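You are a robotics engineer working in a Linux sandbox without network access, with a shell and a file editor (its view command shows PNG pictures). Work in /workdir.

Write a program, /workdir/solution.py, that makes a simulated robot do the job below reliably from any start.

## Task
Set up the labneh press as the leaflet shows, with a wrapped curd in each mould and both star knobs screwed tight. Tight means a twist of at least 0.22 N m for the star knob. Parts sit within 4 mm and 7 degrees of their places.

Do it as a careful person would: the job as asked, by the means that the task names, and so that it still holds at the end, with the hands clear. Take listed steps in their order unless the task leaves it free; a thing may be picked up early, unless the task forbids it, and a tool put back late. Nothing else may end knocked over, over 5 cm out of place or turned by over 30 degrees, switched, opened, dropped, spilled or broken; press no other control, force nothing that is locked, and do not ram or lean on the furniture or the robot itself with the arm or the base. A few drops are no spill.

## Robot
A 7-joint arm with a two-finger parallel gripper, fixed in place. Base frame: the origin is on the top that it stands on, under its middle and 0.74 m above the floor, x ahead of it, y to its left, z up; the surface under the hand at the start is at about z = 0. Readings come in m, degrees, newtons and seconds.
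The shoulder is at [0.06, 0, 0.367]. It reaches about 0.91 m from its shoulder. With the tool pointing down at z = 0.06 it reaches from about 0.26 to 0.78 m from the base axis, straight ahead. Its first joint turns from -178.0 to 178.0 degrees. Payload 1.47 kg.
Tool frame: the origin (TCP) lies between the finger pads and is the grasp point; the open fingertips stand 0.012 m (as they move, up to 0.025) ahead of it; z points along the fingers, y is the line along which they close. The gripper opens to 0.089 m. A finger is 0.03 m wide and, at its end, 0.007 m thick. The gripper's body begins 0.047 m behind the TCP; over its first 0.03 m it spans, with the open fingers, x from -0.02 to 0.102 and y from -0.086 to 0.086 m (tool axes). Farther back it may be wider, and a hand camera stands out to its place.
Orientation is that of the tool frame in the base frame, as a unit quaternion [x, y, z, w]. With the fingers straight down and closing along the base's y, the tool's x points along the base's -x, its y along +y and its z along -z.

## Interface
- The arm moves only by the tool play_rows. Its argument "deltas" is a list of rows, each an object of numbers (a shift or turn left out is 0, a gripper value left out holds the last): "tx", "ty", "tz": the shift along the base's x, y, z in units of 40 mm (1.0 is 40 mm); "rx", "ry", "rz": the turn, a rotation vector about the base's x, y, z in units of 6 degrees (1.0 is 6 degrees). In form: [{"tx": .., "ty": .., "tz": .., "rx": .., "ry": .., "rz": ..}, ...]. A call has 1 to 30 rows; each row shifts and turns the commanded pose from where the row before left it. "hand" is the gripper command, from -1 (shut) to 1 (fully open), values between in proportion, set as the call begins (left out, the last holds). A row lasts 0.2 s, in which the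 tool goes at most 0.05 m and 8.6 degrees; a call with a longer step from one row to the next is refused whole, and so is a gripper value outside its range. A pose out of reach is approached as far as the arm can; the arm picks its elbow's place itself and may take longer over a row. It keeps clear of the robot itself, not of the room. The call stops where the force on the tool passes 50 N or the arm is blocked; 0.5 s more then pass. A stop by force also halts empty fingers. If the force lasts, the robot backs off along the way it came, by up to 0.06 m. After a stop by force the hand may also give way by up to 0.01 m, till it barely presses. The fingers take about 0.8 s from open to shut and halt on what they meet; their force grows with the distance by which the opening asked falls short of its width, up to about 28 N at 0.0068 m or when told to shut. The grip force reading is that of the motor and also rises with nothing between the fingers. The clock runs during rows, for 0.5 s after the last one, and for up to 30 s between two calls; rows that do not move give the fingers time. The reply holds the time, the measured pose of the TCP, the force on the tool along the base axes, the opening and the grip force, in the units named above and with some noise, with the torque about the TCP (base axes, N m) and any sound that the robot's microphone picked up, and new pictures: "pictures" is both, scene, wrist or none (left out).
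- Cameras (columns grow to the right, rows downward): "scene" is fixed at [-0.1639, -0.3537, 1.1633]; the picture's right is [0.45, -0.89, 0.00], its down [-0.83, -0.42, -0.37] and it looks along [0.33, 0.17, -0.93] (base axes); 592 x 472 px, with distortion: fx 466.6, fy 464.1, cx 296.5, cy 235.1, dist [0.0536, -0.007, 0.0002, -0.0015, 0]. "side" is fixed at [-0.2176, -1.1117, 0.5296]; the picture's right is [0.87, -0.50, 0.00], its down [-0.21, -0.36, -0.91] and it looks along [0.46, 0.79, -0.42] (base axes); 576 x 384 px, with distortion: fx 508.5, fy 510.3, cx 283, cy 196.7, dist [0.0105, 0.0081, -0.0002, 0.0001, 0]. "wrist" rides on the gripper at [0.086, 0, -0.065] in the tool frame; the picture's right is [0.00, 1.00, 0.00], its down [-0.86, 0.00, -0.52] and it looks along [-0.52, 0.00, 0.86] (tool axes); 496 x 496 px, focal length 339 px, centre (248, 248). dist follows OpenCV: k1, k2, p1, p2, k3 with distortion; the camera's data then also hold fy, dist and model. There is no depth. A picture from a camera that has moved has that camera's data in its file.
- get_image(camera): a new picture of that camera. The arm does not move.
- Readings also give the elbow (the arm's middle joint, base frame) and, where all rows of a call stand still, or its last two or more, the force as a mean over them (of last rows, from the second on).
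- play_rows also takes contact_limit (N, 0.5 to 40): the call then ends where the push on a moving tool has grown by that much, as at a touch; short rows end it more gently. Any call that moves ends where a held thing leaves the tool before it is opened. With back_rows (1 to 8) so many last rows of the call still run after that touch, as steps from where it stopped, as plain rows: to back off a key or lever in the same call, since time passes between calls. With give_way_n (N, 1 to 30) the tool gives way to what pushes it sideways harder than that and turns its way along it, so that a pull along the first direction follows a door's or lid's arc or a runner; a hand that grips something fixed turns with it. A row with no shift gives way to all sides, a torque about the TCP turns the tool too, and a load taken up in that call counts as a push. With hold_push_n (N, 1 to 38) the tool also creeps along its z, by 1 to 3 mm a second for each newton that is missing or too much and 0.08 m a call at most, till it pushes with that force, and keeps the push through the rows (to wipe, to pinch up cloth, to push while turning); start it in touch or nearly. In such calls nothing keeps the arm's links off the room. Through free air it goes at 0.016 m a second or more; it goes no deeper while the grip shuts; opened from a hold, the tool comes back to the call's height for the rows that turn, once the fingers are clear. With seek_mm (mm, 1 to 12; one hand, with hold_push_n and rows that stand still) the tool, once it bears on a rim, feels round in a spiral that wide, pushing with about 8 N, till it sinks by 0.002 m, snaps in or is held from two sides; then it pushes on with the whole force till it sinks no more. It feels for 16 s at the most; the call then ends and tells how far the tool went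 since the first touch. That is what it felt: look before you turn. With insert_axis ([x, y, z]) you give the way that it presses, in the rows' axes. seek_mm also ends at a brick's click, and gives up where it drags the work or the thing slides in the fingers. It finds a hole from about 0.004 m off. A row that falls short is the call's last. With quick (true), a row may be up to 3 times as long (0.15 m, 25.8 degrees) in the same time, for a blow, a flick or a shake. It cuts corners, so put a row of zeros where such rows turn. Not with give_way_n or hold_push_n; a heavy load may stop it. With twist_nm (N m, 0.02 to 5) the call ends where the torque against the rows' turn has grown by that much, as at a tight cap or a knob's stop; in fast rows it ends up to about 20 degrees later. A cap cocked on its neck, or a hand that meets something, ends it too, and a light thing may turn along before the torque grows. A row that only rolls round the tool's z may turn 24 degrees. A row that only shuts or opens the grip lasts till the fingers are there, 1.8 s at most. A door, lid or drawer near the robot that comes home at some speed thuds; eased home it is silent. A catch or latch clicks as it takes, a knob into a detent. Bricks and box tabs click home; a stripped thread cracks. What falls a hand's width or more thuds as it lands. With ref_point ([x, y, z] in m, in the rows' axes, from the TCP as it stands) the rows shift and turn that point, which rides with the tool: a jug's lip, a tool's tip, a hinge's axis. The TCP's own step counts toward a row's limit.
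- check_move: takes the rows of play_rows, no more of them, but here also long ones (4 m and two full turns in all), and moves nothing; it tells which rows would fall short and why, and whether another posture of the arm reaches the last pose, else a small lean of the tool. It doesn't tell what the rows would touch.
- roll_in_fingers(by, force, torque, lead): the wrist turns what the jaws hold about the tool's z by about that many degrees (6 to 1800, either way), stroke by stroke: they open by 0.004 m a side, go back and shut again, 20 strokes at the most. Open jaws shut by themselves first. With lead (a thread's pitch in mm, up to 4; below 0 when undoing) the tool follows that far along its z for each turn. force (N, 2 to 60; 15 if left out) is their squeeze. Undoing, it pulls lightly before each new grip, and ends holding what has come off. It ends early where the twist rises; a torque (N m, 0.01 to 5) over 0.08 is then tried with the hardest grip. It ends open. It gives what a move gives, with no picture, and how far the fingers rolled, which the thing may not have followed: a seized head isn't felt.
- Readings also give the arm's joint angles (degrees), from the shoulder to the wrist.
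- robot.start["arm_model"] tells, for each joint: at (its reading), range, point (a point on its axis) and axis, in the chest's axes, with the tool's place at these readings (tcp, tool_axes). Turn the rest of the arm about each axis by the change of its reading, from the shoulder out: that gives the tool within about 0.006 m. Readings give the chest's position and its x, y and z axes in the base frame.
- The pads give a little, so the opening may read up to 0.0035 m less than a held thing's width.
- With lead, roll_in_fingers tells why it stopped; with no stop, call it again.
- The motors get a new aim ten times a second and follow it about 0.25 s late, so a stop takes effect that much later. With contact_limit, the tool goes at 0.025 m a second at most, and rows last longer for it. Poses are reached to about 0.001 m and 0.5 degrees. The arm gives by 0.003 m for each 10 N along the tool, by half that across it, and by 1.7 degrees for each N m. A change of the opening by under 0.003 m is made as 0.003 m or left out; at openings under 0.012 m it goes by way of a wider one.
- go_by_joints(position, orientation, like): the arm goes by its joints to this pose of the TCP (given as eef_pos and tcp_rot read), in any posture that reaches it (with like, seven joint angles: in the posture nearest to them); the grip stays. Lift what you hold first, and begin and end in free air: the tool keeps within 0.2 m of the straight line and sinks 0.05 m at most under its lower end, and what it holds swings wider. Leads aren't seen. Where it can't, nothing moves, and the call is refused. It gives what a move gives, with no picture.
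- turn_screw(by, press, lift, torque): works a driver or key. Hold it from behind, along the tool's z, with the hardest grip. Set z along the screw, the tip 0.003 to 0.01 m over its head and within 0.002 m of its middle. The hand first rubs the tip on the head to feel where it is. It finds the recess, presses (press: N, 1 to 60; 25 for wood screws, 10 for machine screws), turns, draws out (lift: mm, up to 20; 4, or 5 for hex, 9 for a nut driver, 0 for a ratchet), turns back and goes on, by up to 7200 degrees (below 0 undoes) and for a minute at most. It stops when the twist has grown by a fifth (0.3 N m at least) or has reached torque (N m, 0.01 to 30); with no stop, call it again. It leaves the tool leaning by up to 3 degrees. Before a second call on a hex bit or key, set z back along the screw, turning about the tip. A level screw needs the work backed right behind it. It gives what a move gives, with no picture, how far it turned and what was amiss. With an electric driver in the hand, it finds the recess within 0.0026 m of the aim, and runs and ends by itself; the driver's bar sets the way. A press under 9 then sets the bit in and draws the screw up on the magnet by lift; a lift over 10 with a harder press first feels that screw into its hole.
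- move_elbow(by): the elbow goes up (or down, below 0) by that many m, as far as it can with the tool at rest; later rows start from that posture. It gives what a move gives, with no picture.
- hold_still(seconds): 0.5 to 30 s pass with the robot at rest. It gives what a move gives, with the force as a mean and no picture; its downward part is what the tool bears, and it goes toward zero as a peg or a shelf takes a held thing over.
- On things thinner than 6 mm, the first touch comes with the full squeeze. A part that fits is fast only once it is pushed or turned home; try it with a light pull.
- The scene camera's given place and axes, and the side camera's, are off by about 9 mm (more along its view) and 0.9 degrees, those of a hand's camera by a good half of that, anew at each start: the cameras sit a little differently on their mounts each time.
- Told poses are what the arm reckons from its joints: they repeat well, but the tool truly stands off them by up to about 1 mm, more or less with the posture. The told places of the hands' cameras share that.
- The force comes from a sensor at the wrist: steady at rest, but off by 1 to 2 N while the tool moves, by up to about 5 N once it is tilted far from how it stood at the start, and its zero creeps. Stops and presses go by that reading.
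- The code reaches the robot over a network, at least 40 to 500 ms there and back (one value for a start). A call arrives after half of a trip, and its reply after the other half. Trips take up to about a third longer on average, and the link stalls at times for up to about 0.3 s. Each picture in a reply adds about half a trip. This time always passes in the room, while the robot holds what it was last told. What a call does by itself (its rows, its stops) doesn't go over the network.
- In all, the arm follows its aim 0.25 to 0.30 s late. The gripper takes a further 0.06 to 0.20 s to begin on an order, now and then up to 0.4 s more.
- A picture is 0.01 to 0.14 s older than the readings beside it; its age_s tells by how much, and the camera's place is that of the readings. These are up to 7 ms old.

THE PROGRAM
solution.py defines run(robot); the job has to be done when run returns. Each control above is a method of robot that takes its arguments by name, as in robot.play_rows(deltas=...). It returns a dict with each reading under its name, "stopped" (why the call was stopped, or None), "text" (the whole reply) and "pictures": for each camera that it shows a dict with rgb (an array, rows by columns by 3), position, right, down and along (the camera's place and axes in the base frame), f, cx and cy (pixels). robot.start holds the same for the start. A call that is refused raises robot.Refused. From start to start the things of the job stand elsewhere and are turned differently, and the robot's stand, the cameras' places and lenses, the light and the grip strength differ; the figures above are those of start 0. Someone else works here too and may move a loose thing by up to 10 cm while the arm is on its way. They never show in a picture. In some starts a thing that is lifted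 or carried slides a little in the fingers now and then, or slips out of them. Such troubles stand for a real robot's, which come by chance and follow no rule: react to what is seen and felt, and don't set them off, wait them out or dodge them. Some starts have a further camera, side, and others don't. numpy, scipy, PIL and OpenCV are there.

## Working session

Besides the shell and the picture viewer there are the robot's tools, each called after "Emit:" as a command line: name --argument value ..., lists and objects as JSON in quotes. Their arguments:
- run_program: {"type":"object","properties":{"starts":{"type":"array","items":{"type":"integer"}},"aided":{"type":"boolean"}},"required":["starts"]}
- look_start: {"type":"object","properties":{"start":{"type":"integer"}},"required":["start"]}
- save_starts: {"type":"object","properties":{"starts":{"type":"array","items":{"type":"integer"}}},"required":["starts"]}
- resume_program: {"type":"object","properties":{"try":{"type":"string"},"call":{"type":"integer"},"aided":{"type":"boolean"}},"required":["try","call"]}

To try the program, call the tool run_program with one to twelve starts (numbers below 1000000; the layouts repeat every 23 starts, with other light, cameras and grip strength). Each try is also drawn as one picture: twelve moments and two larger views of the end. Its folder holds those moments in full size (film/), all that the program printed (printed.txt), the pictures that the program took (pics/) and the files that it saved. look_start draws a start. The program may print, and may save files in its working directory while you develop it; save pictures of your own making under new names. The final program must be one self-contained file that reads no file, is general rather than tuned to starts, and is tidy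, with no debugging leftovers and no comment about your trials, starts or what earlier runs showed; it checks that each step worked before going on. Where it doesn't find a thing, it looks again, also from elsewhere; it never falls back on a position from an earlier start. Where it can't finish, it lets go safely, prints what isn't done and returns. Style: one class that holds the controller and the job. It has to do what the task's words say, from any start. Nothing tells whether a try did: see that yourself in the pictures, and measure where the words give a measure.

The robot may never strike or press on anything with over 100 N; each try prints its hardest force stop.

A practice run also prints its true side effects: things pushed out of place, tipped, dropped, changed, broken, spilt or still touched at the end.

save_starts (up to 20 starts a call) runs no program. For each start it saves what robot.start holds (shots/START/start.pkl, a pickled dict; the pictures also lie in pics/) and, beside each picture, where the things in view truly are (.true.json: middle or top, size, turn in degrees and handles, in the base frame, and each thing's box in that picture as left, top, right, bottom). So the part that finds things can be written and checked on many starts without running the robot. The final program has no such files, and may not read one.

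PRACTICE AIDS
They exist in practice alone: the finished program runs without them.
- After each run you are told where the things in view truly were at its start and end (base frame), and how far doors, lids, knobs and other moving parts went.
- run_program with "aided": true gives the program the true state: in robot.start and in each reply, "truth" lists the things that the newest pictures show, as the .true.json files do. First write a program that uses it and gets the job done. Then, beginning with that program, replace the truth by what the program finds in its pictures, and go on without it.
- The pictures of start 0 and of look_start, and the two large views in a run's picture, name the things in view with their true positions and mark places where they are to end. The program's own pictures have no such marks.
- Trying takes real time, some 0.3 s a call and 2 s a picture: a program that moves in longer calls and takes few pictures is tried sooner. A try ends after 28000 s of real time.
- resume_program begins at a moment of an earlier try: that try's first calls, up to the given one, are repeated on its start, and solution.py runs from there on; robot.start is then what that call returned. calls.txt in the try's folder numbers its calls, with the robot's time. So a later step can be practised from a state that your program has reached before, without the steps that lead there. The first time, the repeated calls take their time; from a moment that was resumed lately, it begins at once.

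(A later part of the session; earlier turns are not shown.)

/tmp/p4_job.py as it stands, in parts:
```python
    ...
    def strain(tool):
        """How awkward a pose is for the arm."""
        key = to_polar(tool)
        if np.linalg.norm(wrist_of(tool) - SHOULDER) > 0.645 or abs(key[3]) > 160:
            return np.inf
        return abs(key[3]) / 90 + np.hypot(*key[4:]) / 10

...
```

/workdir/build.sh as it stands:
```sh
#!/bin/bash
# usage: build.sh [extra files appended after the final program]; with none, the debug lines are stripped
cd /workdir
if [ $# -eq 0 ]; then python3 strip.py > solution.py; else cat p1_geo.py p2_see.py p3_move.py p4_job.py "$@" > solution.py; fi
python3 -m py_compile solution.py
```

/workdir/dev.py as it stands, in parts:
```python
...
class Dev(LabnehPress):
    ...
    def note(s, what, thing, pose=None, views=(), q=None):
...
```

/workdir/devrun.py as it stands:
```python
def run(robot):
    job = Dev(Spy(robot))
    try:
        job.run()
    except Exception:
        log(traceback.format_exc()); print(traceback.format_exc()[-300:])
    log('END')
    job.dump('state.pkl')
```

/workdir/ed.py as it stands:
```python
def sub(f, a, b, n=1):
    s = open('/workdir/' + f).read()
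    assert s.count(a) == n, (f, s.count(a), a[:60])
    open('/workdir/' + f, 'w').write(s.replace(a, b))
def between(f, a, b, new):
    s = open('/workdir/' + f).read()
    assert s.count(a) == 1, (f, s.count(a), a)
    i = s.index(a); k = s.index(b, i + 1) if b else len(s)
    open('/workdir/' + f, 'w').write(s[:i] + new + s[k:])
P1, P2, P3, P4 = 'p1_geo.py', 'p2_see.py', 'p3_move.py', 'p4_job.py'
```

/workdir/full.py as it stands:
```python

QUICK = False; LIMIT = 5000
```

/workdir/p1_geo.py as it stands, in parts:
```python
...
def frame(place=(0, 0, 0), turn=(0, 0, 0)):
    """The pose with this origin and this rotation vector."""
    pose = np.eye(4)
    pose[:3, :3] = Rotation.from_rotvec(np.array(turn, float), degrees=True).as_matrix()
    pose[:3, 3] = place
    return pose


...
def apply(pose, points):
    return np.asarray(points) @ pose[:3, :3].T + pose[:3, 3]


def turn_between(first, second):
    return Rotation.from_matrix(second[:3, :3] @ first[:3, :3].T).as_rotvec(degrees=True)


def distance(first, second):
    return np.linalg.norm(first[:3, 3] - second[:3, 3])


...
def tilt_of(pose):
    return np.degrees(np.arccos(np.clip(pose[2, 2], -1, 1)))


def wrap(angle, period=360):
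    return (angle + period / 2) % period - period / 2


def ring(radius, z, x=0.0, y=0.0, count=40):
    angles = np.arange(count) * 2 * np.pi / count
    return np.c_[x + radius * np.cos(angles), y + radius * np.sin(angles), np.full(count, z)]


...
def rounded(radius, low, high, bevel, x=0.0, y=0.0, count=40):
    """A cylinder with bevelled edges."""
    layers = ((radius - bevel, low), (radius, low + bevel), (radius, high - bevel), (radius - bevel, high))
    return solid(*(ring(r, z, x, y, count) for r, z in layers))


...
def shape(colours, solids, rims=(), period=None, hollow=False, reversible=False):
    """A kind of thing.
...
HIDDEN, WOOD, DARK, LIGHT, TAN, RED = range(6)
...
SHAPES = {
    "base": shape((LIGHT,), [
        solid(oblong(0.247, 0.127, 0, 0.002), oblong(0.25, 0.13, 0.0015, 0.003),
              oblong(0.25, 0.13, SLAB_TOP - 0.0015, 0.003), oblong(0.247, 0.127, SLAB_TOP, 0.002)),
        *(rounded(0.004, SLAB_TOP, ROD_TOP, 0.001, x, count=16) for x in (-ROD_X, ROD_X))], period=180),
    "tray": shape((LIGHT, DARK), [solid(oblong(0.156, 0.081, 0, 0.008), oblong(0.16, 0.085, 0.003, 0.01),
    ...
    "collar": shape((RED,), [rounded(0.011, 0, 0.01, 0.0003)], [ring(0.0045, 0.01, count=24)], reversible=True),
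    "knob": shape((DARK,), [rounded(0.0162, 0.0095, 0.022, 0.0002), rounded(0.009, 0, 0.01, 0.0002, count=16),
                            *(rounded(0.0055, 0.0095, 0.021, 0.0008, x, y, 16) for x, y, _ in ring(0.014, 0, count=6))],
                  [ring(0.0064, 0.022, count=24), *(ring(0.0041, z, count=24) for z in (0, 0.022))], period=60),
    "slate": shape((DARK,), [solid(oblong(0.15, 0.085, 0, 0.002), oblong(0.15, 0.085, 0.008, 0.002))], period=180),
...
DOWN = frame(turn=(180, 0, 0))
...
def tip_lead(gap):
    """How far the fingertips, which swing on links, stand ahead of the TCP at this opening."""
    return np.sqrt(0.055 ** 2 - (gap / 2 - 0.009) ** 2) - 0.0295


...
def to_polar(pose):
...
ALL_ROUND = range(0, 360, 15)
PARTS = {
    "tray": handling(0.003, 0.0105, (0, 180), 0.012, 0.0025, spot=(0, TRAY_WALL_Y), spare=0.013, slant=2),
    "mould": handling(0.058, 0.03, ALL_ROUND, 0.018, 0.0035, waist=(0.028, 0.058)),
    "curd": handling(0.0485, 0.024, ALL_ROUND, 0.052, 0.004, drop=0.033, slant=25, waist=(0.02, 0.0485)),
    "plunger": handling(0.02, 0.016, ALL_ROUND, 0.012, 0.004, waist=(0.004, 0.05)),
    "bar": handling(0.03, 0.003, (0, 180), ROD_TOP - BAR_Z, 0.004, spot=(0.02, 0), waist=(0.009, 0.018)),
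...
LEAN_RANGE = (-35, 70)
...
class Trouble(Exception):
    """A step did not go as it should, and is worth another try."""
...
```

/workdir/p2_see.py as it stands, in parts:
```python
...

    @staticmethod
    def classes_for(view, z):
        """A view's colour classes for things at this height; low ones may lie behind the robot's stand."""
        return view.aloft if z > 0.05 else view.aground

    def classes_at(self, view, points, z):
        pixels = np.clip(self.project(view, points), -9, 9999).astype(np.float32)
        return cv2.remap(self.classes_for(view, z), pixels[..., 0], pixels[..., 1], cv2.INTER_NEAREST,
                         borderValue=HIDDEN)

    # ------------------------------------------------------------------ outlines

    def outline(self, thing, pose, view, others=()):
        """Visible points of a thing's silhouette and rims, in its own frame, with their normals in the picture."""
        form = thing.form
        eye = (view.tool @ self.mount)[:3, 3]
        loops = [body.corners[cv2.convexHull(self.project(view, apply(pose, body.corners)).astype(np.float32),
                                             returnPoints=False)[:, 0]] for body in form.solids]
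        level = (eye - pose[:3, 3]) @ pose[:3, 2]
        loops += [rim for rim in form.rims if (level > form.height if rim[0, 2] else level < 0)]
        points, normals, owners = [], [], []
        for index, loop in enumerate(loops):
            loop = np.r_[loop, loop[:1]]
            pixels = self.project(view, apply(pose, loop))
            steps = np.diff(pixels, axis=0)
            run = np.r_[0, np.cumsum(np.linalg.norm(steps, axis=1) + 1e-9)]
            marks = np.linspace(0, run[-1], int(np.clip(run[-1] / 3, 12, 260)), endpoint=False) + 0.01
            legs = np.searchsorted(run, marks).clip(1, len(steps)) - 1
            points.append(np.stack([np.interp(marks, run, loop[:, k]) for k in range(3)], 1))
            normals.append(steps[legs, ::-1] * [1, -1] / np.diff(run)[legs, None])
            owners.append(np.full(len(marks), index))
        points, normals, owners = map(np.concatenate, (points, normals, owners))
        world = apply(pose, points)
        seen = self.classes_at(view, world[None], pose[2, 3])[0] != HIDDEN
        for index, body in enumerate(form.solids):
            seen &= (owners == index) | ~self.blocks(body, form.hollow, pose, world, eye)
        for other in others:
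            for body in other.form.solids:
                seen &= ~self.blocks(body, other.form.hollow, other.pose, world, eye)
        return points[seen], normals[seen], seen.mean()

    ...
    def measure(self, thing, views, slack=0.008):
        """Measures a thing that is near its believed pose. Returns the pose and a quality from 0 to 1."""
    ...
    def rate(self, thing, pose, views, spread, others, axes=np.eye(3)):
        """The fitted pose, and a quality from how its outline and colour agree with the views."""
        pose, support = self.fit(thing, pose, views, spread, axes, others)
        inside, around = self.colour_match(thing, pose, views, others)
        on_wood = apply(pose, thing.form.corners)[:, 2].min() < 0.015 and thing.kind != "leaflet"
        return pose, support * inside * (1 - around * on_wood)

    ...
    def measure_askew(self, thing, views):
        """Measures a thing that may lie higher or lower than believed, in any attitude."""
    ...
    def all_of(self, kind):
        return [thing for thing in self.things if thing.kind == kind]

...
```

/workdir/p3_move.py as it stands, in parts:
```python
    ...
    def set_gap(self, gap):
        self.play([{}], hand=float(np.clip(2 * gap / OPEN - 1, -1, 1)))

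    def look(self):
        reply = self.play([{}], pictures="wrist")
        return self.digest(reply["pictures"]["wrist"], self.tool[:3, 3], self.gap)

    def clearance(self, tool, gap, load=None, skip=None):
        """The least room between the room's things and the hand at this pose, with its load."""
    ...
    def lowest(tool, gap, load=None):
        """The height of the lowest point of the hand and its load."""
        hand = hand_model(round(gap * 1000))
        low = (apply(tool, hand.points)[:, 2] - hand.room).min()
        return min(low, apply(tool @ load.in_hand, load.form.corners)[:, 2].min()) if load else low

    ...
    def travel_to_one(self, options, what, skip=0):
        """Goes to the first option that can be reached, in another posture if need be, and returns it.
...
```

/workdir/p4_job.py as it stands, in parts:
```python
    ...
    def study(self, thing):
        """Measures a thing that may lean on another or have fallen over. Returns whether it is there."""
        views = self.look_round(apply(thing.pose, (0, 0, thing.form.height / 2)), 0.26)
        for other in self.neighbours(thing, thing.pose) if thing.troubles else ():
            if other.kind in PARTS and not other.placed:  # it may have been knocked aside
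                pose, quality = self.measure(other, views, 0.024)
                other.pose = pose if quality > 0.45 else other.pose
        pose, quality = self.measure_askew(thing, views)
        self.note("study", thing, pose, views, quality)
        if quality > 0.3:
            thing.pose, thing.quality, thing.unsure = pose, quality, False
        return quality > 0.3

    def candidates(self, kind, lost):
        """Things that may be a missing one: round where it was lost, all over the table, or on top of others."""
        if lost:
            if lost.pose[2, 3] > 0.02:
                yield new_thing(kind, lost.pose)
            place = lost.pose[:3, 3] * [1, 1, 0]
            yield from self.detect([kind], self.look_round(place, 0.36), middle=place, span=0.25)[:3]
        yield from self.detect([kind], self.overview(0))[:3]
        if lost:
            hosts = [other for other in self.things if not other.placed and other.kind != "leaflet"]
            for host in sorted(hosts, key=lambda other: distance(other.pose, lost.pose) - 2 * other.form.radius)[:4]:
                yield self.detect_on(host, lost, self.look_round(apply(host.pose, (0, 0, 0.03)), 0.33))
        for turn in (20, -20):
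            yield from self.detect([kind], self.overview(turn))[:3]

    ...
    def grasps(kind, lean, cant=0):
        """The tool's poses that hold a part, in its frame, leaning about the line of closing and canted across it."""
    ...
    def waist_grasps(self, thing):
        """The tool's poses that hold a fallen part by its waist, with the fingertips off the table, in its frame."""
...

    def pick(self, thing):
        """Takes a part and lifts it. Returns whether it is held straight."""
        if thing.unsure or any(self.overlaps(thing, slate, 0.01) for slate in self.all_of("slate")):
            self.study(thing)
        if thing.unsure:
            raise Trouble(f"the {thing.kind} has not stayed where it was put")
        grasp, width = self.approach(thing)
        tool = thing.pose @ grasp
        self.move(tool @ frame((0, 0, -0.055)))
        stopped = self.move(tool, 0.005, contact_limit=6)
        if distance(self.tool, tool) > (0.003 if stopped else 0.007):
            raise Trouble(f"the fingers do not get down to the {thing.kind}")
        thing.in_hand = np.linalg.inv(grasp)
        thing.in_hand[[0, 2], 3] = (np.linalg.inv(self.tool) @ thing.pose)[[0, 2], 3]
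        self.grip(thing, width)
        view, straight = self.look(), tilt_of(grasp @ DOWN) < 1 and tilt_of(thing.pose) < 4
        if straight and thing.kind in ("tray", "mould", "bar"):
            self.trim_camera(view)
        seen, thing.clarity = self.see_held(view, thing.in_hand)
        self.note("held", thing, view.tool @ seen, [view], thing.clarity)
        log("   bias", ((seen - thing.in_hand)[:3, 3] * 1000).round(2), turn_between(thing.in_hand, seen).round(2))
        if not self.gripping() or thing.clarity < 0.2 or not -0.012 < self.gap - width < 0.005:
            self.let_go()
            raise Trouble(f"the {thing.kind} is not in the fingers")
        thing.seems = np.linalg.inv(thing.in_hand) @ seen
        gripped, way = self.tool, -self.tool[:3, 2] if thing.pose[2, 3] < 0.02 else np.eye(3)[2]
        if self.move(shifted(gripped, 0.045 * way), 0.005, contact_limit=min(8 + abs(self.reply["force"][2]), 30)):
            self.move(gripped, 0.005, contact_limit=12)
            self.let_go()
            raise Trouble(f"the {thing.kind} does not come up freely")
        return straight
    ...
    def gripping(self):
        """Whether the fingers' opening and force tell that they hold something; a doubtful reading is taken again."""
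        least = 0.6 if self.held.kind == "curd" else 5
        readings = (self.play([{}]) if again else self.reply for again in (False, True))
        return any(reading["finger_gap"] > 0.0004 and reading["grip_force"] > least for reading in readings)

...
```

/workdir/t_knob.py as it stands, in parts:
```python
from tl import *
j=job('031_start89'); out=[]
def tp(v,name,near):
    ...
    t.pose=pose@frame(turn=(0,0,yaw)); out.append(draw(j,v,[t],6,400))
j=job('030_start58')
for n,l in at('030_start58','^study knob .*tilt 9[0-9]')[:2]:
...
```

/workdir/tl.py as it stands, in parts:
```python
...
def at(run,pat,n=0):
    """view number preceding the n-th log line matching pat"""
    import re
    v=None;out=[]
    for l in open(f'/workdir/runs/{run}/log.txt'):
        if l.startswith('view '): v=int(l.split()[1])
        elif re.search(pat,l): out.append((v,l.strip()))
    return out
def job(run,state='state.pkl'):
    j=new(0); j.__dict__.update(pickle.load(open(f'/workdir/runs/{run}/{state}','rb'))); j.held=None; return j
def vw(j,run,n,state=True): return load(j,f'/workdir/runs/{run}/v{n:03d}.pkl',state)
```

View /tmp/m.png

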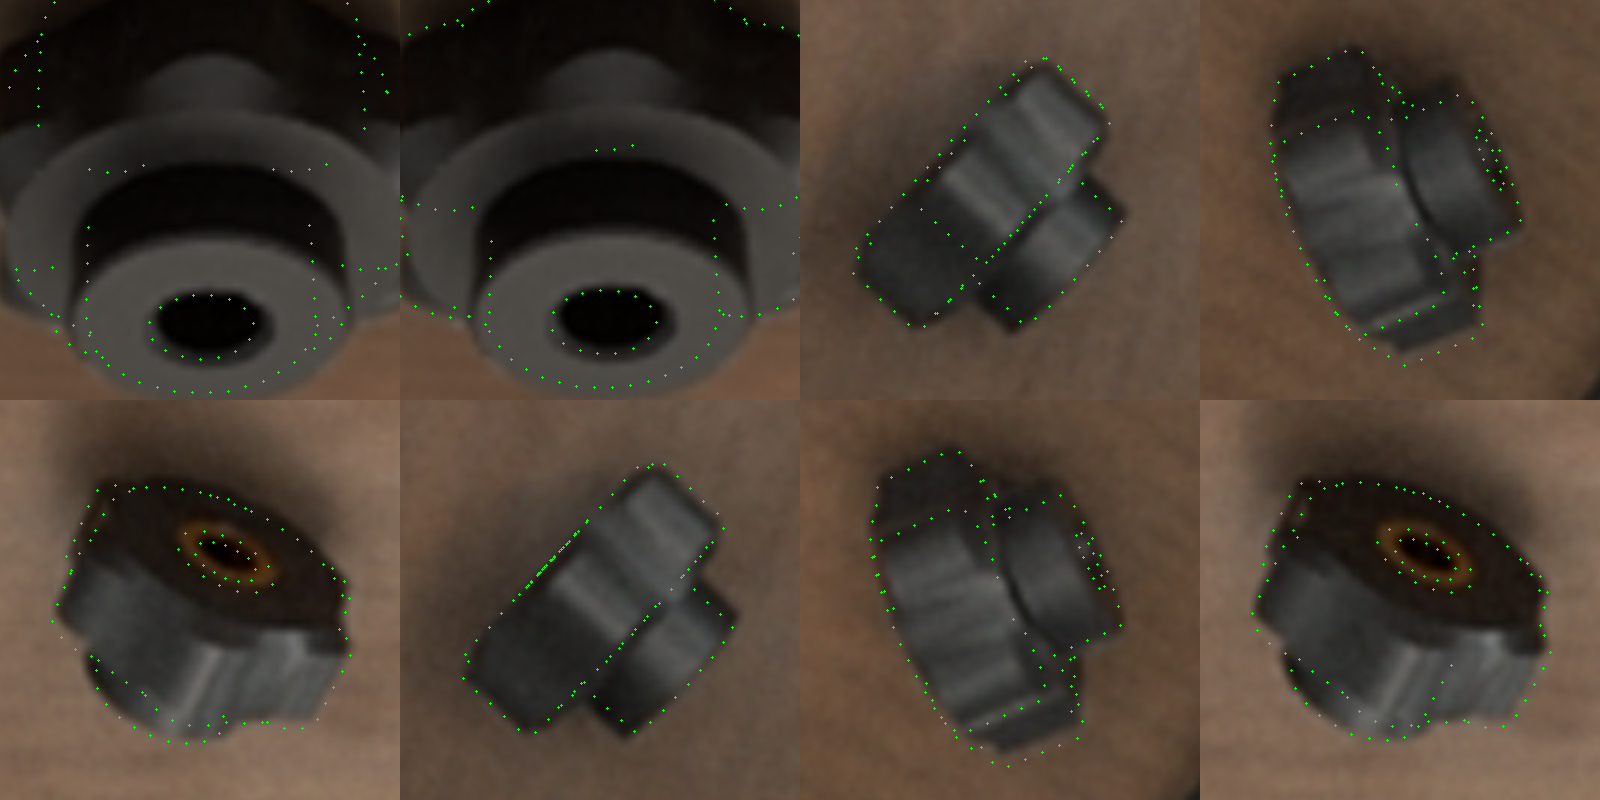

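```bash
cd /workdir && cat > t_knob2.py <<'EOF'
from tl import *
def tp(v,near):
    T=v.p['truth']; T=T['things'] if isinstance(T,dict) else T
    return min((o for o in T if 'knob' in o['name']),key=lambda o:np.linalg.norm(np.array(o['centre'])-near))
cases=[]
for run,pats in (('030_start58',[('^study knob .*tilt 9[0-9].*q 0.4',0),('^study knob .*tilt 9[0-9].*q 0.4',3),('^study knob .*tilt 180',0),('^study knob .*tilt 0.0 q 0.6',0)]),('031_start89',[('^study knob .*tilt 180',0),('^study knob .*tilt 56',0),('^study knob .*tilt 0.0 q 0.6',0)])):
    j=job(run)
    for pat,i in pats:
        n,l=at(run,pat)[i]; vs=[vw(j,run,m) for m in (n-2,n-1,n)]
        p=np.array(l[l.index('[')+1:l.index(']')].split(),float); o=tp(vs[0],p); j.things=[]
        t=T('knob',frame(np.array(o['centre'])-(0,0,.011))); t.pose,q=j.measure_askew(t,vs)
        cases.append((j,j.mount.copy(),vs,t.pose,o))
def form(b=.009,hz=.0095,hr=.0162,lz=.0095,lt=.021,lr=.0055,lc=.014,hole=.0041,bev=.0008,rim=0):
    return shape((DARK,),[rounded(hr,hz,.022,.0002),rounded(b,0,hz+.0005,.0002,count=24),*(rounded(lr,lz,lt,bev,x,y,16) for x,y,_ in ring(lc,0,count=6))],
       [ring(.0064,.022,count=24),ring(.0041,.022,count=24),ring(hole,0,count=24)]+[ring(b,0,count=24)]*rim,period=60)
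def score(**k):
    f=form(**k); qs=[];es=[]
    for j,m,vs,pose,o in cases:
        j.mount=m.copy(); j.things=[]; t=T('knob',pose); t.form=f
        p,q=j.rate(t,pose,vs,(.004,.004,.004,10,10,10),(),pose[:3,:3]); qs.append(q); es.append((apply(p,(0,0,.011))-o['centre'])[2]*1000)
    return np.mean(qs),np.round(qs,2),np.round(es,1)
best=dict(b=.009,hz=.0095,hr=.0162,lz=.0095,lt=.021,lr=.0055,lc=.014,hole=.0041,bev=.0008,rim=0); print(score(**best))
for rnd in range(2):
  for k,vals in (('b',(.01,.0105,.011)),('hz',(.008,.0085,.009)),('lz',(.0085,.009,.0095)),('lt',(.0205,.021,.0215)),('hr',(.015,.0156,.0162)),('lc',(.0125,.013,.0135,.014)),('lr',(.005,.0055,.006)),('hole',(.0041,.0045,.005)),('bev',(.0002,.0008)),('rim',(0,1))):
    r=[(score(**{**best,k:v})[0],v) for v in vals]; best[k]=max(r)[1]
  print(best,score(**best))
EOF
time python3 t_knob2.py
```

```text
(np.float64(0.4362352177989822), array([0.45, 0.44, 0.01, 0.6 , 0.55, 0.41, 0.59]), array([-0.5, -0.7, -4.8, -0.6,  0.3, -0.1, -0.6]))
{'b': 0.0105, 'hz': 0.008, 'hr': 0.0162, 'lz': 0.0095, 'lt': 0.0205, 'lr': 0.0055, 'lc': 0.014, 'hole': 0.0045, 'bev': 0.0002, 'rim': 0} (np.float64(0.4841557938259026), array([0.54, 0.52, 0.01, 0.59, 0.68, 0.46, 0.59]), array([-0.7, -0.8, -8.4, -0.5, -0.2, -0.5, -0.5]))
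{'b': 0.0105, 'hz': 0.008, 'hr': 0.0162, 'lz': 0.0095, 'lt': 0.0205, 'lr': 0.0055, 'lc': 0.0135, 'hole': 0.0045, 'bev': 0.0002, 'rim': 0} (np.float64(0.4885386901775973), array([0.55, 0.53, 0.01, 0.6 , 0.71, 0.45, 0.58]), array([-0.6, -0.3, -4.6, -0.4, -0.2, -0.4, -0.4]))
real	1m50.822s
user	1m50.855s
sys	0m0.116s
```

```bash
cd /workdir && python3 - <<'EOF'
from ed import *
sub(P1,'[rounded(0.0162, 0.0095, 0.022, 0.0002), rounded(0.009, 0, 0.01, 0.0002, count=16),','[rounded(0.0162, 0.008, 0.022, 0.0002), rounded(0.0105, 0, 0.0085, 0.0002, count=24),')
sub(P1,'[ring(0.0064, 0.022, count=24), *(ring(0.0041, z, count=24) for z in (0, 0.022))], period=60),','[ring(radius, z, count=24) for radius, z in ((0.0064, 0.022), (0.0041, 0.022), (0.0045, 0))],\n                  period=60),')
between(P4,'    @staticmethod\n    def righting(','    def pick(self','''    @staticmethod
    def rough_grasps(thing):
        """The tool's poses that come straight down round a small part however it lies, in its frame, and their width."""
        corners, width = apply(thing.pose, thing.form.corners), 2 * thing.form.radius
        low, middle = corners.min(0), (corners.min(0) + corners.max(0)) / 2
        return [np.linalg.inv(thing.pose) @ frame((*middle[:2], z), (0, 0, yaw)) @ DOWN @ frame((x, 0, -tip_lead(width)))
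                for z, yaw, x in product((0.7 * low[2] + 0.3 * middle[2], middle[2]), ALL_ROUND, (-0.008, 0, 0.008))], width

    @staticmethod
    def righting(thing, in_hand):
        """The tool's turn from straight down that sets a held part most nearly upright, and the tilt then left."""
        if abs(in_hand[1, 2]) > 0.5:  # a bar that is held on edge only has to topple
            return (45 * (thing.kind == "bar"), 0, 0), 45
        lean = np.degrees(np.arctan2(in_hand[0, 2], -in_hand[2, 2]))
        lean = wrap(lean - np.mean(LEAN_RANGE), 180 if thing.form.reversible else 360) + np.mean(LEAN_RANGE)
        left = abs(lean - np.clip(lean, *LEAN_RANGE))
        return (0, np.clip(lean, *LEAN_RANGE) * (left < 100), 0), left

    def grasp_options(self, thing, grasps, width, rough=False):
        """The best of these grasps that have room."""
        options, back = [], frame((0, 0, -0.06))
        for grasp in grasps:
            tool = thing.pose @ grasp
            if self.strain(tool) < np.inf and self.lowest(tool, width) > 0.001:
                gap = width + PARTS[thing.kind].spare
                room = min(self.clearance(pose, gap, skip=thing) for pose in (tool, tool @ back))
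                left = 2000 * tool[2, 3] if rough else self.righting(thing, np.linalg.inv(grasp))[1]
                if room > 0.0015:
                    options.append(SimpleNamespace(cost=self.strain(tool) - 100 * min(room, 0.02) + left / 5, grasp=grasp,
                                                   pose=tool @ back, further=[tool], width=width, rough=rough))
        return self.best(options, 5)

    def approach(self, thing):
        """Brings the open hand over a part and measures it from there. Returns the chosen option.

        A part that lies too near to others for a proper grasp gets a rough one, to be moved into the open.
        """
        part = PARTS[thing.kind]
        for _ in range(4):
            options = []
            if tilt_of(thing.pose) < 50:
                for lean in (0, 12, -12, 24, -24, 36, -36):
                    options += self.grasp_options(thing, self.grasps(thing.kind, lean), part.width)
                for cant in (12, -12, 20, -20) if thing.kind == "bar" else ():
                    options += self.grasp_options(thing, self.grasps("bar", 0, cant), part.width)
            if tilt_of(thing.pose) > (40 if thing.kind == "bar" else 20) and part.waist:
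                options += self.grasp_options(thing, self.waist_grasps(thing), part.waist[1])
            if not thing.form.long:
                options += self.grasp_options(thing, *self.rough_grasps(thing), rough=True) if not options else []
            option = self.travel_to_one(options, f"the {thing.kind}")
            self.set_gap(option.width + part.spare)
            before, view = thing.pose, self.look()
            pose, quality = self.measure(thing, [view], 0.012)
            self.note("hover", thing, pose, [view], quality)
            if quality < (0.1 if thing.troubles else 0.25):
                raise Trouble(f"the {thing.kind} is not where it was")
            thing.pose = pose = pose if quality > 0.25 else before
            if distance(before, pose) < 0.008 and np.linalg.norm(turn_between(before, pose)) < 12:
                break
        return option

''')
sub(P4,'''            if not thing.form.long:
                options += self.grasp_options(thing, *self.rough_grasps(thing), rough=True) if not options else []
''','''            if not options and not thing.form.long:
                options = self.grasp_options(thing, *self.rough_grasps(thing), rough=True)
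''')
sub(P4,'''        grasp, width = self.approach(thing)
        tool = thing.pose @ grasp
''','''        option = self.approach(thing)
        grasp, width, tool = option.grasp, option.width, thing.pose @ option.grasp
''')
sub(P4,'''tilt_of(grasp @ DOWN) < 1 and tilt_of(thing.pose) < 4
''','''tilt_of(grasp @ DOWN) < 1 and tilt_of(thing.pose) < 4 and not option.rough
''')
sub(P4,'''        if not self.gripping() or thing.clarity < 0.2 or not -0.012 < self.gap - width < 0.005:
''','''        if not self.gripping() or not (option.rough or thing.clarity > 0.2 and -0.012 < self.gap - width < 0.005):
''')
sub(P4,'''        pose, quality = self.measure_askew(thing, views)
        self.note("study", thing, pose, views, quality)
''','''        pose, quality = self.measure_askew(thing, views)
        if 0.08 < quality < 0.45:
            pose, quality = max((pose, quality), self.measure_askew(SimpleNamespace(**{**vars(thing), "pose": pose}), views),
                                key=lambda result: result[1])
        self.note("study", thing, pose, views, quality)
''')
EOF
grep -n "other is not thing\|is not self.held" p2_see.py | head; sed -n '/def pick/,/def grip(/p' p4_job.py
```

```text
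270:        return [other for other in self.things if other is not thing and other.kind not in ("leaflet", "slate")
316:            if other is not thing and not (other.form.hollow and other.form.radius > thing.form.radius):
342:        props = [other.kind for other in self.things if other is not thing and self.overlaps(thing, other, 0.003)]
    def pick(self, thing):
        """Takes a part and lifts it. Returns whether it is held straight."""
        if thing.unsure or any(self.overlaps(thing, slate, 0.01) for slate in self.all_of("slate")):
            self.study(thing)
        if thing.unsure:
            raise Trouble(f"the {thing.kind} has not stayed where it was put")
        option = self.approach(thing)
        grasp, width, tool = option.grasp, option.width, thing.pose @ option.grasp
        self.move(tool @ frame((0, 0, -0.055)))
        stopped = self.move(tool, 0.005, contact_limit=6)
        if distance(self.tool, tool) > (0.003 if stopped else 0.007):
            raise Trouble(f"the fingers do not get down to the {thing.kind}")
        thing.in_hand = np.linalg.inv(grasp)
        thing.in_hand[[0, 2], 3] = (np.linalg.inv(self.tool) @ thing.pose)[[0, 2], 3]
        self.grip(thing, width)
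        view, straight = self.look(), tilt_of(grasp @ DOWN) < 1 and tilt_of(thing.pose) < 4 and not option.rough
        if straight and thing.kind in ("tray", "mould", "bar"):
            self.trim_camera(view)
        seen, thing.clarity = self.see_held(view, thing.in_hand)
        self.note("held", thing, view.tool @ seen, [view], thing.clarity)
        log("   bias", ((seen - thing.in_hand)[:3, 3] * 1000).round(2), turn_between(thing.in_hand, seen).round(2))
        if not self.gripping() or not (option.rough or thing.clarity > 0.2 and -0.012 < self.gap - width < 0.005):
            self.let_go()
            raise Trouble(f"the {thing.kind} is not in the fingers")
        thing.seems = np.linalg.inv(thing.in_hand) @ seen
        gripped, way = self.tool, -self.tool[:3, 2] if thing.pose[2, 3] < 0.02 else np.eye(3)[2]
        if self.move(shifted(gripped, 0.045 * way), 0.005, contact_limit=min(8 + abs(self.reply["force"][2]), 30)):
            self.move(gripped, 0.005, contact_limit=12)
            self.let_go()
            raise Trouble(f"the {thing.kind} does not come up freely")
        return straight

    def grip(self, thing, width):
```

```bash
cd /workdir && python3 - <<'EOF'
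from ed import *
between(P4,'        pose, quality = self.measure_askew(thing, views)\n','    def candidates','''        believed, results = thing.pose, [self.measure_askew(thing, views)]
        if 0.08 < results[0][1] < 0.45:
            thing.pose = results[0][0]
            results.append(self.measure_askew(thing, views))
        pose, thing.quality = max(results, key=lambda result: result[1])
        self.note("study", thing, pose, views, thing.quality)
        thing.pose, thing.unsure = (pose, False) if thing.quality > 0.3 else (believed, thing.unsure)
        return thing.quality > 0.3

''')
sub(P4,'''        view, straight = self.look(), tilt_of(grasp @ DOWN) < 1 and tilt_of(thing.pose) < 4 and not option.rough
''','''        view, straight = self.look(), tilt_of(grasp @ DOWN) < 1 and tilt_of(thing.pose) < 4 and not option.rough
''')
EOF
cat > t_opts.py <<'EOF'
from tl import *
for run,st in (('031_start88','state.pkl'),('031_start89','state.pkl')):
    j=job(run,st)
    for t in j.things: t.form=SHAPES[t.kind]
    ks=[t for t in j.all_of('knob') if tilt_of(t.pose)>30]
    if not ks:
        f=sorted(glob.glob(f'runs/{run}/state*_rec.pkl'))[-1]; j=job(run,f.split('/')[-1]); ks=[t for t in j.all_of('knob') if tilt_of(t.pose)>30]
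    t=ks[0]; t.form=SHAPES['knob']; t0=time.time()
    print(run,t.pose[:3,3],len(j.grasp_options(t,j.waist_grasps(t),.037)))
    for o in j.grasp_options(t,*j.rough_grasps(t),rough=True):
        tool=t.pose@o.grasp; print(round(o.cost,2),to_polar(tool).round(3),round(j.lowest(tool,.039),4),j.righting(t,np.linalg.inv(o.grasp)))
    print(time.time()-t0)
EOF
python3 t_opts.py
```

```text
031_start88 [ 0.4103 -0.3346  0.022 ] 0
10.54 [  0.49  -43.038   0.028  43.038  -0.     -0.   ] 0.0033 ((0, np.float64(0.0), 0), np.float64(110.00000000002171))
11.35 [  0.484 -43.684   0.028  43.684  -0.     -0.   ] 0.0033 ((0, np.float64(0.0), 0), np.float64(110.00000000002171))
11.59 [   0.49   -43.038    0.028 -136.962    0.       0.   ] 0.0033 ((0, np.float64(0.0), 0), np.float64(109.99999999997829))
12.38 [   0.484  -43.684    0.028 -136.316    0.       0.   ] 0.0033 ((0, np.float64(0.0), 0), np.float64(109.99999999997829))
13.61 [  0.492 -43.705   0.035  -1.295  -0.      0.   ] 0.011 ((0, np.float64(0.0), 0), np.float64(110.00000000005127))
1.733757495880127
031_start89 [ 0.2181 -0.3444  0.0099] 0
11.45 [  0.378 -62.447   0.03   62.447  -0.     -0.   ] 0.0056 ((0, 0, 0), 45)
12.06 [   0.378  -62.447    0.03  -117.553    0.       0.   ] 0.0056 ((0, 0, 0), 45)
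12.09 [  0.38  -62.628   0.03   47.628  -0.     -0.   ] 0.0056 ((0, 0, 0), 45)
12.25 [  0.375 -63.531   0.03   63.531  -0.     -0.   ] 0.0056 ((0, 0, 0), 45)
12.53 [  0.376 -62.338   0.03   77.338   0.     -0.   ] 0.0056 ((0, np.float64(51.82742702552929), 0), np.float64(0.0))
1.7640154361724854
```

```bash
cd /workdir; printf '\nQUICK = False; LIMIT = 3900\n' > full.py; ./build.sh full.py dev.py devrun.py
```

```text
(no output)
```

Emit:
run_program --starts '[93,94,98,99,147,153,155,158]' --aided true

```text
start 93: the program ran to its end; ended at 3389 s after 1594 calls; force stops 0; side effects: press curd1 broken; picture: runs/032_start93/film.png
truly, at the start (base frame, m): press base middle [0.187, -0.199, 0.072], turned -96.0 degrees; whey tray middle [0.214, 0.09, 0.01], turned -93.0 degrees; press bar middle [0.302, 0.269, 0.009], turned -91.0 degrees; cheese mould middle [0.201, 0.423, 0.028], turned -165.0 degrees; wrapped curd middle [0.336, -0.022, 0.02], turned -67.0 degrees; wooden plunger middle [0.309, 0.079, 0.017], turned -163.0 degrees; thrust collar middle [0.3, -0.178, 0.005], turned 166.0 degrees; cheese mould middle [0.401, 0.145, 0.028], turned -26.0 degrees; wrapped curd middle [0.333, -0.44, 0.026], turned -129.0 degrees; wooden plunger middle [0.454, -0.004, 0.017], turned -169.0 degrees; thrust collar middle [0.389, -0.132, 0.005], turned -56.0 degrees; star knob middle [0.22, -0.552, 0.011], turned 32.0 degrees; star knob middle [0.091, -0.461, 0.011], turned -10.0 degrees; slate board middle [0.36, -0.354, 0.004], turned -84.0 degrees
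truly, at the end (base frame, m): press base middle [0.187, -0.199, 0.072], turned -96.0 degrees; whey tray middle [0.187, -0.2, 0.034], turned 83.0 degrees; press bar middle [0.302, 0.269, 0.009], turned -91.0 degrees; cheese mould middle [0.192, -0.162, 0.056], turned 71.0 degrees; wrapped curd middle [0.193, -0.161, 0.053], turned -118.0 degrees; wooden plunger middle [0.309, 0.079, 0.017], turned -163.0 degrees; thrust collar middle [0.3, -0.178, 0.005], turned 166.0 degrees; cheese mould middle [0.183, -0.237, 0.056], turned -130.0 degrees; wrapped curd middle [0.502, -0.236, 0.02], turned -93.0 degrees; wooden plunger middle [0.454, -0.004, 0.017], turned -169.0 degrees; thrust collar middle [0.389, -0.132, 0.005], turned -56.0 degrees; star knob middle [0.22, -0.552, 0.011], turned 32.0 degrees; star knob middle [0.091, -0.461, 0.011], turned -10.0 degrees; slate board middle [0.36, -0.354, 0.004], turned -84.0 degrees
lf.robot.play_rows(deltas=rows, **options))
                      ~~~~~~~~~~~~~~~~~~~~^^^^^^^^^^^^^^^^^^^^^^^^
  File "solution.py", line 1601, in g
    if time.time() - T0 > LIMIT: raise RuntimeError('time cap')
                                 ^^^^^^^^^^^^^^^^^^^^^^^^^^^^^^
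RuntimeError: time cap

start 94: the program ran to its end; ended at 2152 s after 892 calls; force stops 0; side effects: none; picture: runs/032_start94/film.png
truly, at the start (base frame, m): press base middle [0.126, -0.252, 0.072], turned -43.0 degrees; whey tray middle [0.444, -0.229, 0.01], turned 172.0 degrees; press bar middle [0.35, 0.325, 0.009], turned 64.0 degrees; cheese mould middle [0.157, 0.265, 0.028], turned -116.0 degrees; wrapped curd middle [0.289, -0.533, 0.02], turned -95.0 degrees; wooden plunger middle [0.317, -0.013, 0.017], turned 165.0 degrees; thrust collar middle [0.182, -0.456, 0.005], turned -60.0 degrees; cheese mould middle [0.411, -0.081, 0.028], turned -36.0 degrees; wrapped curd middle [0.433, -0.514, 0.02], turned -179.0 degrees; wooden plunger middle [0.401, 0.102, 0.017], turned -55.0 degrees; thrust collar middle [0.425, -0.401, 0.005], turned -83.0 degrees; star knob middle [0.435, -0.62, 0.011], turned -114.0 degrees; star knob middle [0.256, -0.455, 0.011], turned -152.0 degrees; press leaflet middle [0.559, 0.27, 0.133], turned -91.0 degrees
truly, at the end (base frame, m): press base middle [0.12, -0.266, 0.072], turned -35.0 degrees; whey tray middle [0.12, -0.266, 0.034], turned 145.0 degrees; press bar middle [0.121, -0.266, 0.115], turned -36.0 degrees; cheese mould middle [0.09, -0.245, 0.056], turned 103.0 degrees; wrapped curd middle [0.09, -0.245, 0.052], turned -97.0 degrees; wooden plunger middle [0.09, -0.246, 0.089], turned 104.0 degrees; thrust collar middle [0.202, -0.324, 0.129], turned -50.0 degrees; cheese mould middle [0.151, -0.288, 0.056], turned -101.0 degrees; wrapped curd middle [0.149, -0.288, 0.052], turned 174.0 degrees; wooden plunger middle [0.15, -0.288, 0.089], turned 180.0 degrees; thrust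 collar middle [0.039, -0.207, 0.129], turned -153.0 degrees; star knob middle [0.038, -0.208, 0.145], turned 4.0 degrees; star knob middle [0.202, -0.323, 0.145], turned 5.0 degrees

start 98: the program ran to its end; ended at 1331 s after 593 calls; force stops 0; side effects: none; picture: runs/032_start98/film.png
truly, at the start (base frame, m): press base middle [0.451, 0.022, 0.072], turned -8.0 degrees; whey tray middle [0.189, 0.273, 0.01], turned -82.0 degrees; press bar middle [0.289, 0.346, 0.009], turned -90.0 degrees; cheese mould middle [0.373, 0.516, 0.028], turned 100.0 degrees; wrapped curd middle [0.187, -0.235, 0.02], turned 13.0 degrees; wooden plunger middle [0.332, 0.166, 0.017], turned 156.0 degrees; thrust collar middle [0.514, -0.243, 0.005], turned -169.0 degrees; cheese mould middle [0.366, 0.325, 0.028], turned 75.0 degrees; wrapped curd middle [0.495, -0.159, 0.02], turned -171.0 degrees; wooden plunger middle [0.223, 0.481, 0.017], turned 55.0 degrees; thrust collar middle [0.201, -0.038, 0.005], turned -175.0 degrees; star knob middle [0.199, 0.087, 0.011], turned 85.0 degrees; star knob middle [0.366, -0.406, 0.011], turned 169.0 degrees; press leaflet middle [0.553, 0.374, 0.133], turned -86.0 degrees
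truly, at the end (base frame, m): press base middle [0.451, 0.022, 0.072], turned -8.0 degrees; whey tray middle [0.452, 0.022, 0.034], turned 172.0 degrees; press bar middle [0.451, 0.022, 0.115], turned 173.0 degrees; cheese mould middle [0.489, 0.016, 0.056], turned 78.0 degrees; wrapped curd middle [0.489, 0.014, 0.052], turned 63.0 degrees; wooden plunger middle [0.415, 0.027, 0.089], turned 133.0 degrees; thrust collar middle [0.352, 0.035, 0.129], turned -130.0 degrees; cheese mould middle [0.415, 0.027, 0.056], turned 38.0 degrees; wrapped curd middle [0.416, 0.028, 0.052], turned -148.0 degrees; wooden plunger middle [0.49, 0.015, 0.089], turned -12.0 degrees; thrust collar middle [0.55, 0.009, 0.129], turned -153.0 degrees; star knob middle [0.352, 0.035, 0.145], turned -82.0 degrees; star knob middle [0.55, 0.009, 0.145], turned 42.0 degrees; slate board middle [0.35, -0.215, 0.004], turned -90.0 degrees; press leaflet middle [0.553, 0.374, 0.133], turned -86.0 degrees

start 99: the program ran to its end; ended at 1530 s after 722 calls; force stops 0; side effects: none; picture: runs/032_start99/film.png
truly, at the start (base frame, m): press base middle [0.554, -0.086, 0.072], turned -42.0 degrees; whey tray middle [0.453, 0.298, 0.01], turned -117.0 degrees; press bar middle [0.764, 0.272, 0.009], turned -127.0 degrees; cheese mould middle [0.754, 0.427, 0.028], turned -66.0 degrees; wrapped curd middle [0.13, -0.245, 0.02], turned 63.0 degrees; wooden plunger middle [0.551, 0.111, 0.017], turned 150.0 degrees; thrust collar middle [0.057, -0.224, 0.005], turned 52.0 degrees; cheese mould middle [0.636, 0.334, 0.028], turned -147.0 degrees; wrapped curd middle [0.313, 0.019, 0.02], turned -72.0 degrees; wooden plunger middle [0.65, -0.007, 0.017], turned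 84.0 degrees; thrust collar middle [0.415, -0.329, 0.005], turned 25.0 degrees; star knob middle [0.202, -0.31, 0.011], turned 108.0 degrees; star knob middle [0.339, 0.093, 0.011], turned 142.0 degrees; slate board middle [0.308, -0.187, 0.004], turned -135.0 degrees
truly, at the end (base frame, m): press base middle [0.554, -0.086, 0.072], turned -42.0 degrees; whey tray middle [0.554, -0.085, 0.034], turned 138.0 degrees; press bar middle [0.554, -0.085, 0.115], turned -43.0 degrees; cheese mould middle [0.583, -0.111, 0.056], turned -103.0 degrees; wrapped curd middle [0.526, -0.057, 0.052], turned 125.0 degrees; wooden plunger middle [0.583, -0.111, 0.089], turned 122.0 degrees; cheese mould middle [0.526, -0.059, 0.056], turned -175.0 degrees; wrapped curd middle [0.583, -0.111, 0.052], turned -102.0 degrees; wooden plunger middle [0.526, -0.059, 0.089], turned 102.0 degrees; thrust collar middle [0.628, -0.153, 0.129], turned 59.0 degrees; star knob middle [0.48, -0.018, 0.145], turned -98.0 degrees; star knob middle [0.628, -0.153, 0.145], turned -43.0 degrees; slate board middle [0.308, -0.187, 0.004], turned -135.0 degrees; press leaflet middle [0.889, 0.147, 0.133], turned -133.0 degrees

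start 147: the program ran to its end; ended at 1588 s after 718 calls; force stops 0; side effects: press curd0 broken; picture: runs/032_start147/film.png
truly, at the start (base frame, m): press base middle [0.244, 0.15, 0.072], turned -63.0 degrees; whey tray middle [0.483, 0.249, 0.01], turned -103.0 degrees; press bar middle [0.794, 0.345, 0.009], turned -127.0 degrees; cheese mould middle [0.642, 0.365, 0.028], turned -132.0 degrees; wrapped curd middle [0.393, -0.239, 0.02], turned 108.0 degrees; wooden plunger middle [0.831, 0.259, 0.017], turned 74.0 degrees; thrust collar middle [0.256, -0.206, 0.005], turned 63.0 degrees; cheese mould middle [0.612, 0.459, 0.028], turned -125.0 degrees; wrapped curd middle [0.636, -0.026, 0.02], turned 125.0 degrees; wooden plunger middle [0.697, 0.028, 0.017], turned -66.0 degrees; thrust collar middle [0.353, -0.021, 0.005], turned 107.0 degrees; star knob middle [0.517, -0.115, 0.011], turned -149.0 degrees; star knob middle [0.188, -0.079, 0.011], turned 152.0 degrees; slate board middle [0.378, -0.117, 0.004], turned -135.0 degrees
truly, at the end (base frame, m): press base middle [0.244, 0.15, 0.072], turned -63.0 degrees; whey tray middle [0.243, 0.15, 0.034], turned 117.0 degrees; press bar middle [0.244, 0.15, 0.115], turned 117.0 degrees; cheese mould middle [0.227, 0.184, 0.056], turned -105.0 degrees; wrapped curd middle [0.26, 0.119, 0.052], turned 163.0 degrees; wooden plunger middle [0.262, 0.116, 0.089], turned 86.0 degrees; thrust collar middle [0.198, 0.238, 0.129], turned 163.0 degrees; cheese mould middle [0.261, 0.116, 0.056], turned -82.0 degrees; wrapped curd middle [0.227, 0.184, 0.052], turned -180.0 degrees; wooden plunger middle [0.227, 0.184, 0.089], turned 7.0 degrees; thrust collar middle [0.29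, 0.061, 0.129], turned 148.0 degrees; star knob middle [0.289, 0.061, 0.145], turned 18.0 degrees; star knob middle [0.198, 0.239, 0.145], turned -10.0 degrees; slate board middle [0.378, -0.117, 0.004], turned -135.0 degrees

start 153: the program ran to its end; ended at 1292 s after 610 calls; force stops 0; side effects: none; picture: runs/032_start153/film.png
truly, at the start (base frame, m): press base middle [0.216, -0.418, 0.072], turned -89.0 degrees; whey tray middle [0.197, -0.139, 0.01], turned 21.0 degrees; press bar middle [0.3, 0.07, 0.009], turned -90.0 degrees; cheese mould middle [0.199, 0.155, 0.028], turned -52.0 degrees; wrapped curd middle [0.37, -0.356, 0.02], turned -136.0 degrees; wooden plunger middle [0.356, -0.01, 0.017], turned -1.0 degrees; thrust collar middle [0.155, -0.647, 0.005], turned -151.0 degrees; cheese mould middle [0.383, 0.149, 0.028], turned 106.0 degrees; wrapped curd middle [0.084, -0.518, 0.02], turned -48.0 degrees; wooden plunger middle [0.428, -0.224, 0.017], turned 37.0 degrees; thrust collar middle [0.278, -0.778, 0.005], turned 122.0 degrees; star knob middle [0.201, -0.744, 0.011], turned -136.0 degrees; star knob middle [0.312, -0.648, 0.011], turned -47.0 degrees; slate board middle [0.35, -0.515, 0.004], turned -90.0 degrees
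truly, at the end (base frame, m): press base middle [0.216, -0.418, 0.072], turned -90.0 degrees; whey tray middle [0.216, -0.419, 0.034], turned -89.0 degrees; press bar middle [0.216, -0.419, 0.115], turned 91.0 degrees; cheese mould middle [0.215, -0.382, 0.056], turned -141.0 degrees; wrapped curd middle [0.215, -0.382, 0.052], turned -165.0 degrees; wooden plunger middle [0.216, -0.382, 0.089], turned -75.0 degrees; thrust collar middle [0.215, -0.319, 0.13], turned -132.0 degrees; cheese mould middle [0.215, -0.457, 0.056], turned 47.0 degrees; wrapped curd middle [0.214, -0.458, 0.052], turned -33.0 degrees; wooden plunger middle [0.216, -0.457, 0.089], turned -7.0 degrees; thrust collar middle [0.217, -0.518, 0.129], turned 151.0 degrees; star knob middle [0.215, -0.318, 0.146], turned -121.0 degrees; star knob middle [0.216, -0.518, 0.145], turned -66.0 degrees; slate board middle [0.35, -0.515, 0.004], turned -90.0 degrees

start 155: the program ran to its end; ended at 1557 s after 725 calls; force stops 0; side effects: press curd0 broken; picture: runs/032_start155/film.png
truly, at the start (base frame, m): press base middle [0.123, -0.283, 0.072], turned 97.0 degrees; whey tray middle [0.203, 0.108, 0.01], turned -82.0 degrees; press bar middle [0.323, 0.183, 0.009], turned -87.0 degrees; cheese mould middle [0.137, 0.257, 0.028], turned -75.0 degrees; wrapped curd middle [0.454, -0.478, 0.02], turned -178.0 degrees; wooden plunger middle [0.37, 0.006, 0.017], turned -82.0 degrees; thrust collar middle [0.237, -0.502, 0.005], turned 72.0 degrees; cheese mould middle [0.456, -0.079, 0.028], turned 91.0 degrees; wrapped curd middle [0.407, -0.216, 0.02], turned 81.0 degrees; wooden plunger middle [0.394, 0.203, 0.017], turned -104.0 degrees; thrust collar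 middle [0.272, -0.234, 0.005], turned 123.0 degrees; star knob middle [0.28, -0.6, 0.011], turned -133.0 degrees; star knob middle [0.161, -0.574, 0.011], turned -164.0 degrees; slate board middle [0.35, -0.415, 0.004], turned -90.0 degrees
truly, at the end (base frame, m): press base middle [0.123, -0.282, 0.072], turned 97.0 degrees; whey tray middle [0.122, -0.282, 0.034], turned 97.0 degrees; press bar middle [0.123, -0.283, 0.115], turned 97.0 degrees; cheese mould middle [0.127, -0.321, 0.056], turned 159.0 degrees; wrapped curd middle [0.118, -0.246, 0.052], turned 145.0 degrees; wooden plunger middle [0.118, -0.245, 0.089], turned -165.0 degrees; thrust collar middle [0.134, -0.381, 0.13], turned 64.0 degrees; cheese mould middle [0.118, -0.245, 0.056], turned 37.0 degrees; wrapped curd middle [0.13, -0.321, 0.052], turned 24.0 degrees; wooden plunger middle [0.128, -0.321, 0.089], turned 144.0 degrees; thrust collar middle [0.111, -0.183, 0.129], turned 97.0 degrees; star knob middle [0.111, -0.183, 0.145], turned -95.0 degrees; star knob middle [0.135, -0.382, 0.146], turned -159.0 degrees; slate board middle [0.35, -0.415, 0.004], turned -90.0 degrees

start 158: the program ran to its end; ended at 1497 s after 615 calls; force stops 0; side effects: none; picture: runs/032_start158/film.png
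truly, at the start (base frame, m): press base middle [0.143, -0.31, 0.072], turned 89.0 degrees; whey tray middle [0.185, -0.073, 0.01], turned -101.0 degrees; press bar middle [0.33, 0.06, 0.009], turned -88.0 degrees; cheese mould middle [0.393, 0.228, 0.028], turned 178.0 degrees; wrapped curd middle [0.24, -0.645, 0.02], turned -107.0 degrees; wooden plunger middle [0.17, 0.289, 0.017], turned 14.0 degrees; thrust collar middle [0.16, -0.654, 0.005], turned -137.0 degrees; cheese mould middle [0.418, -0.147, 0.028], turned -14.0 degrees; wrapped curd middle [0.291, -0.229, 0.02], turned -90.0 degrees; wooden plunger middle [0.241, 0.105, 0.017], turned -172.0 degrees; thrust collar middle [0.377, -0.332, 0.005], turned 44.0 degrees; star knob middle [0.373, -0.707, 0.011], turned 87.0 degrees; star knob middle [0.244, -0.497, 0.011], turned -159.0 degrees; slate board middle [0.35, -0.465, 0.004], turned -90.0 degrees; press leaflet middle [0.563, 0.164, 0.133], turned -91.0 degrees
truly, at the end (base frame, m): press base middle [0.154, -0.314, 0.072], turned 83.0 degrees; whey tray middle [0.153, -0.314, 0.034], turned 83.0 degrees; press bar middle [0.153, -0.313, 0.116], turned 83.0 degrees; cheese mould middle [0.149, -0.351, 0.056], turned 96.0 degrees; wrapped curd middle [0.147, -0.351, 0.052], turned -116.0 degrees; wooden plunger middle [0.157, -0.276, 0.089], turned -158.0 degrees; thrust collar middle [0.141, -0.413, 0.13], turned -146.0 degrees; cheese mould middle [0.158, -0.276, 0.056], turned -81.0 degrees; wrapped curd middle [0.158, -0.276, 0.052], turned -127.0 degrees; wooden plunger middle [0.149, -0.351, 0.089], turned 81.0 degrees; thrust collar middle [0.165, -0.214, 0.129], turned 8.0 degrees; star knob middle [0.142, -0.413, 0.146], turned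 -90.0 degrees; star knob middle [0.165, -0.214, 0.145], turned -172.0 degrees; slate board middle [0.35, -0.465, 0.004], turned -90.0 degrees
```

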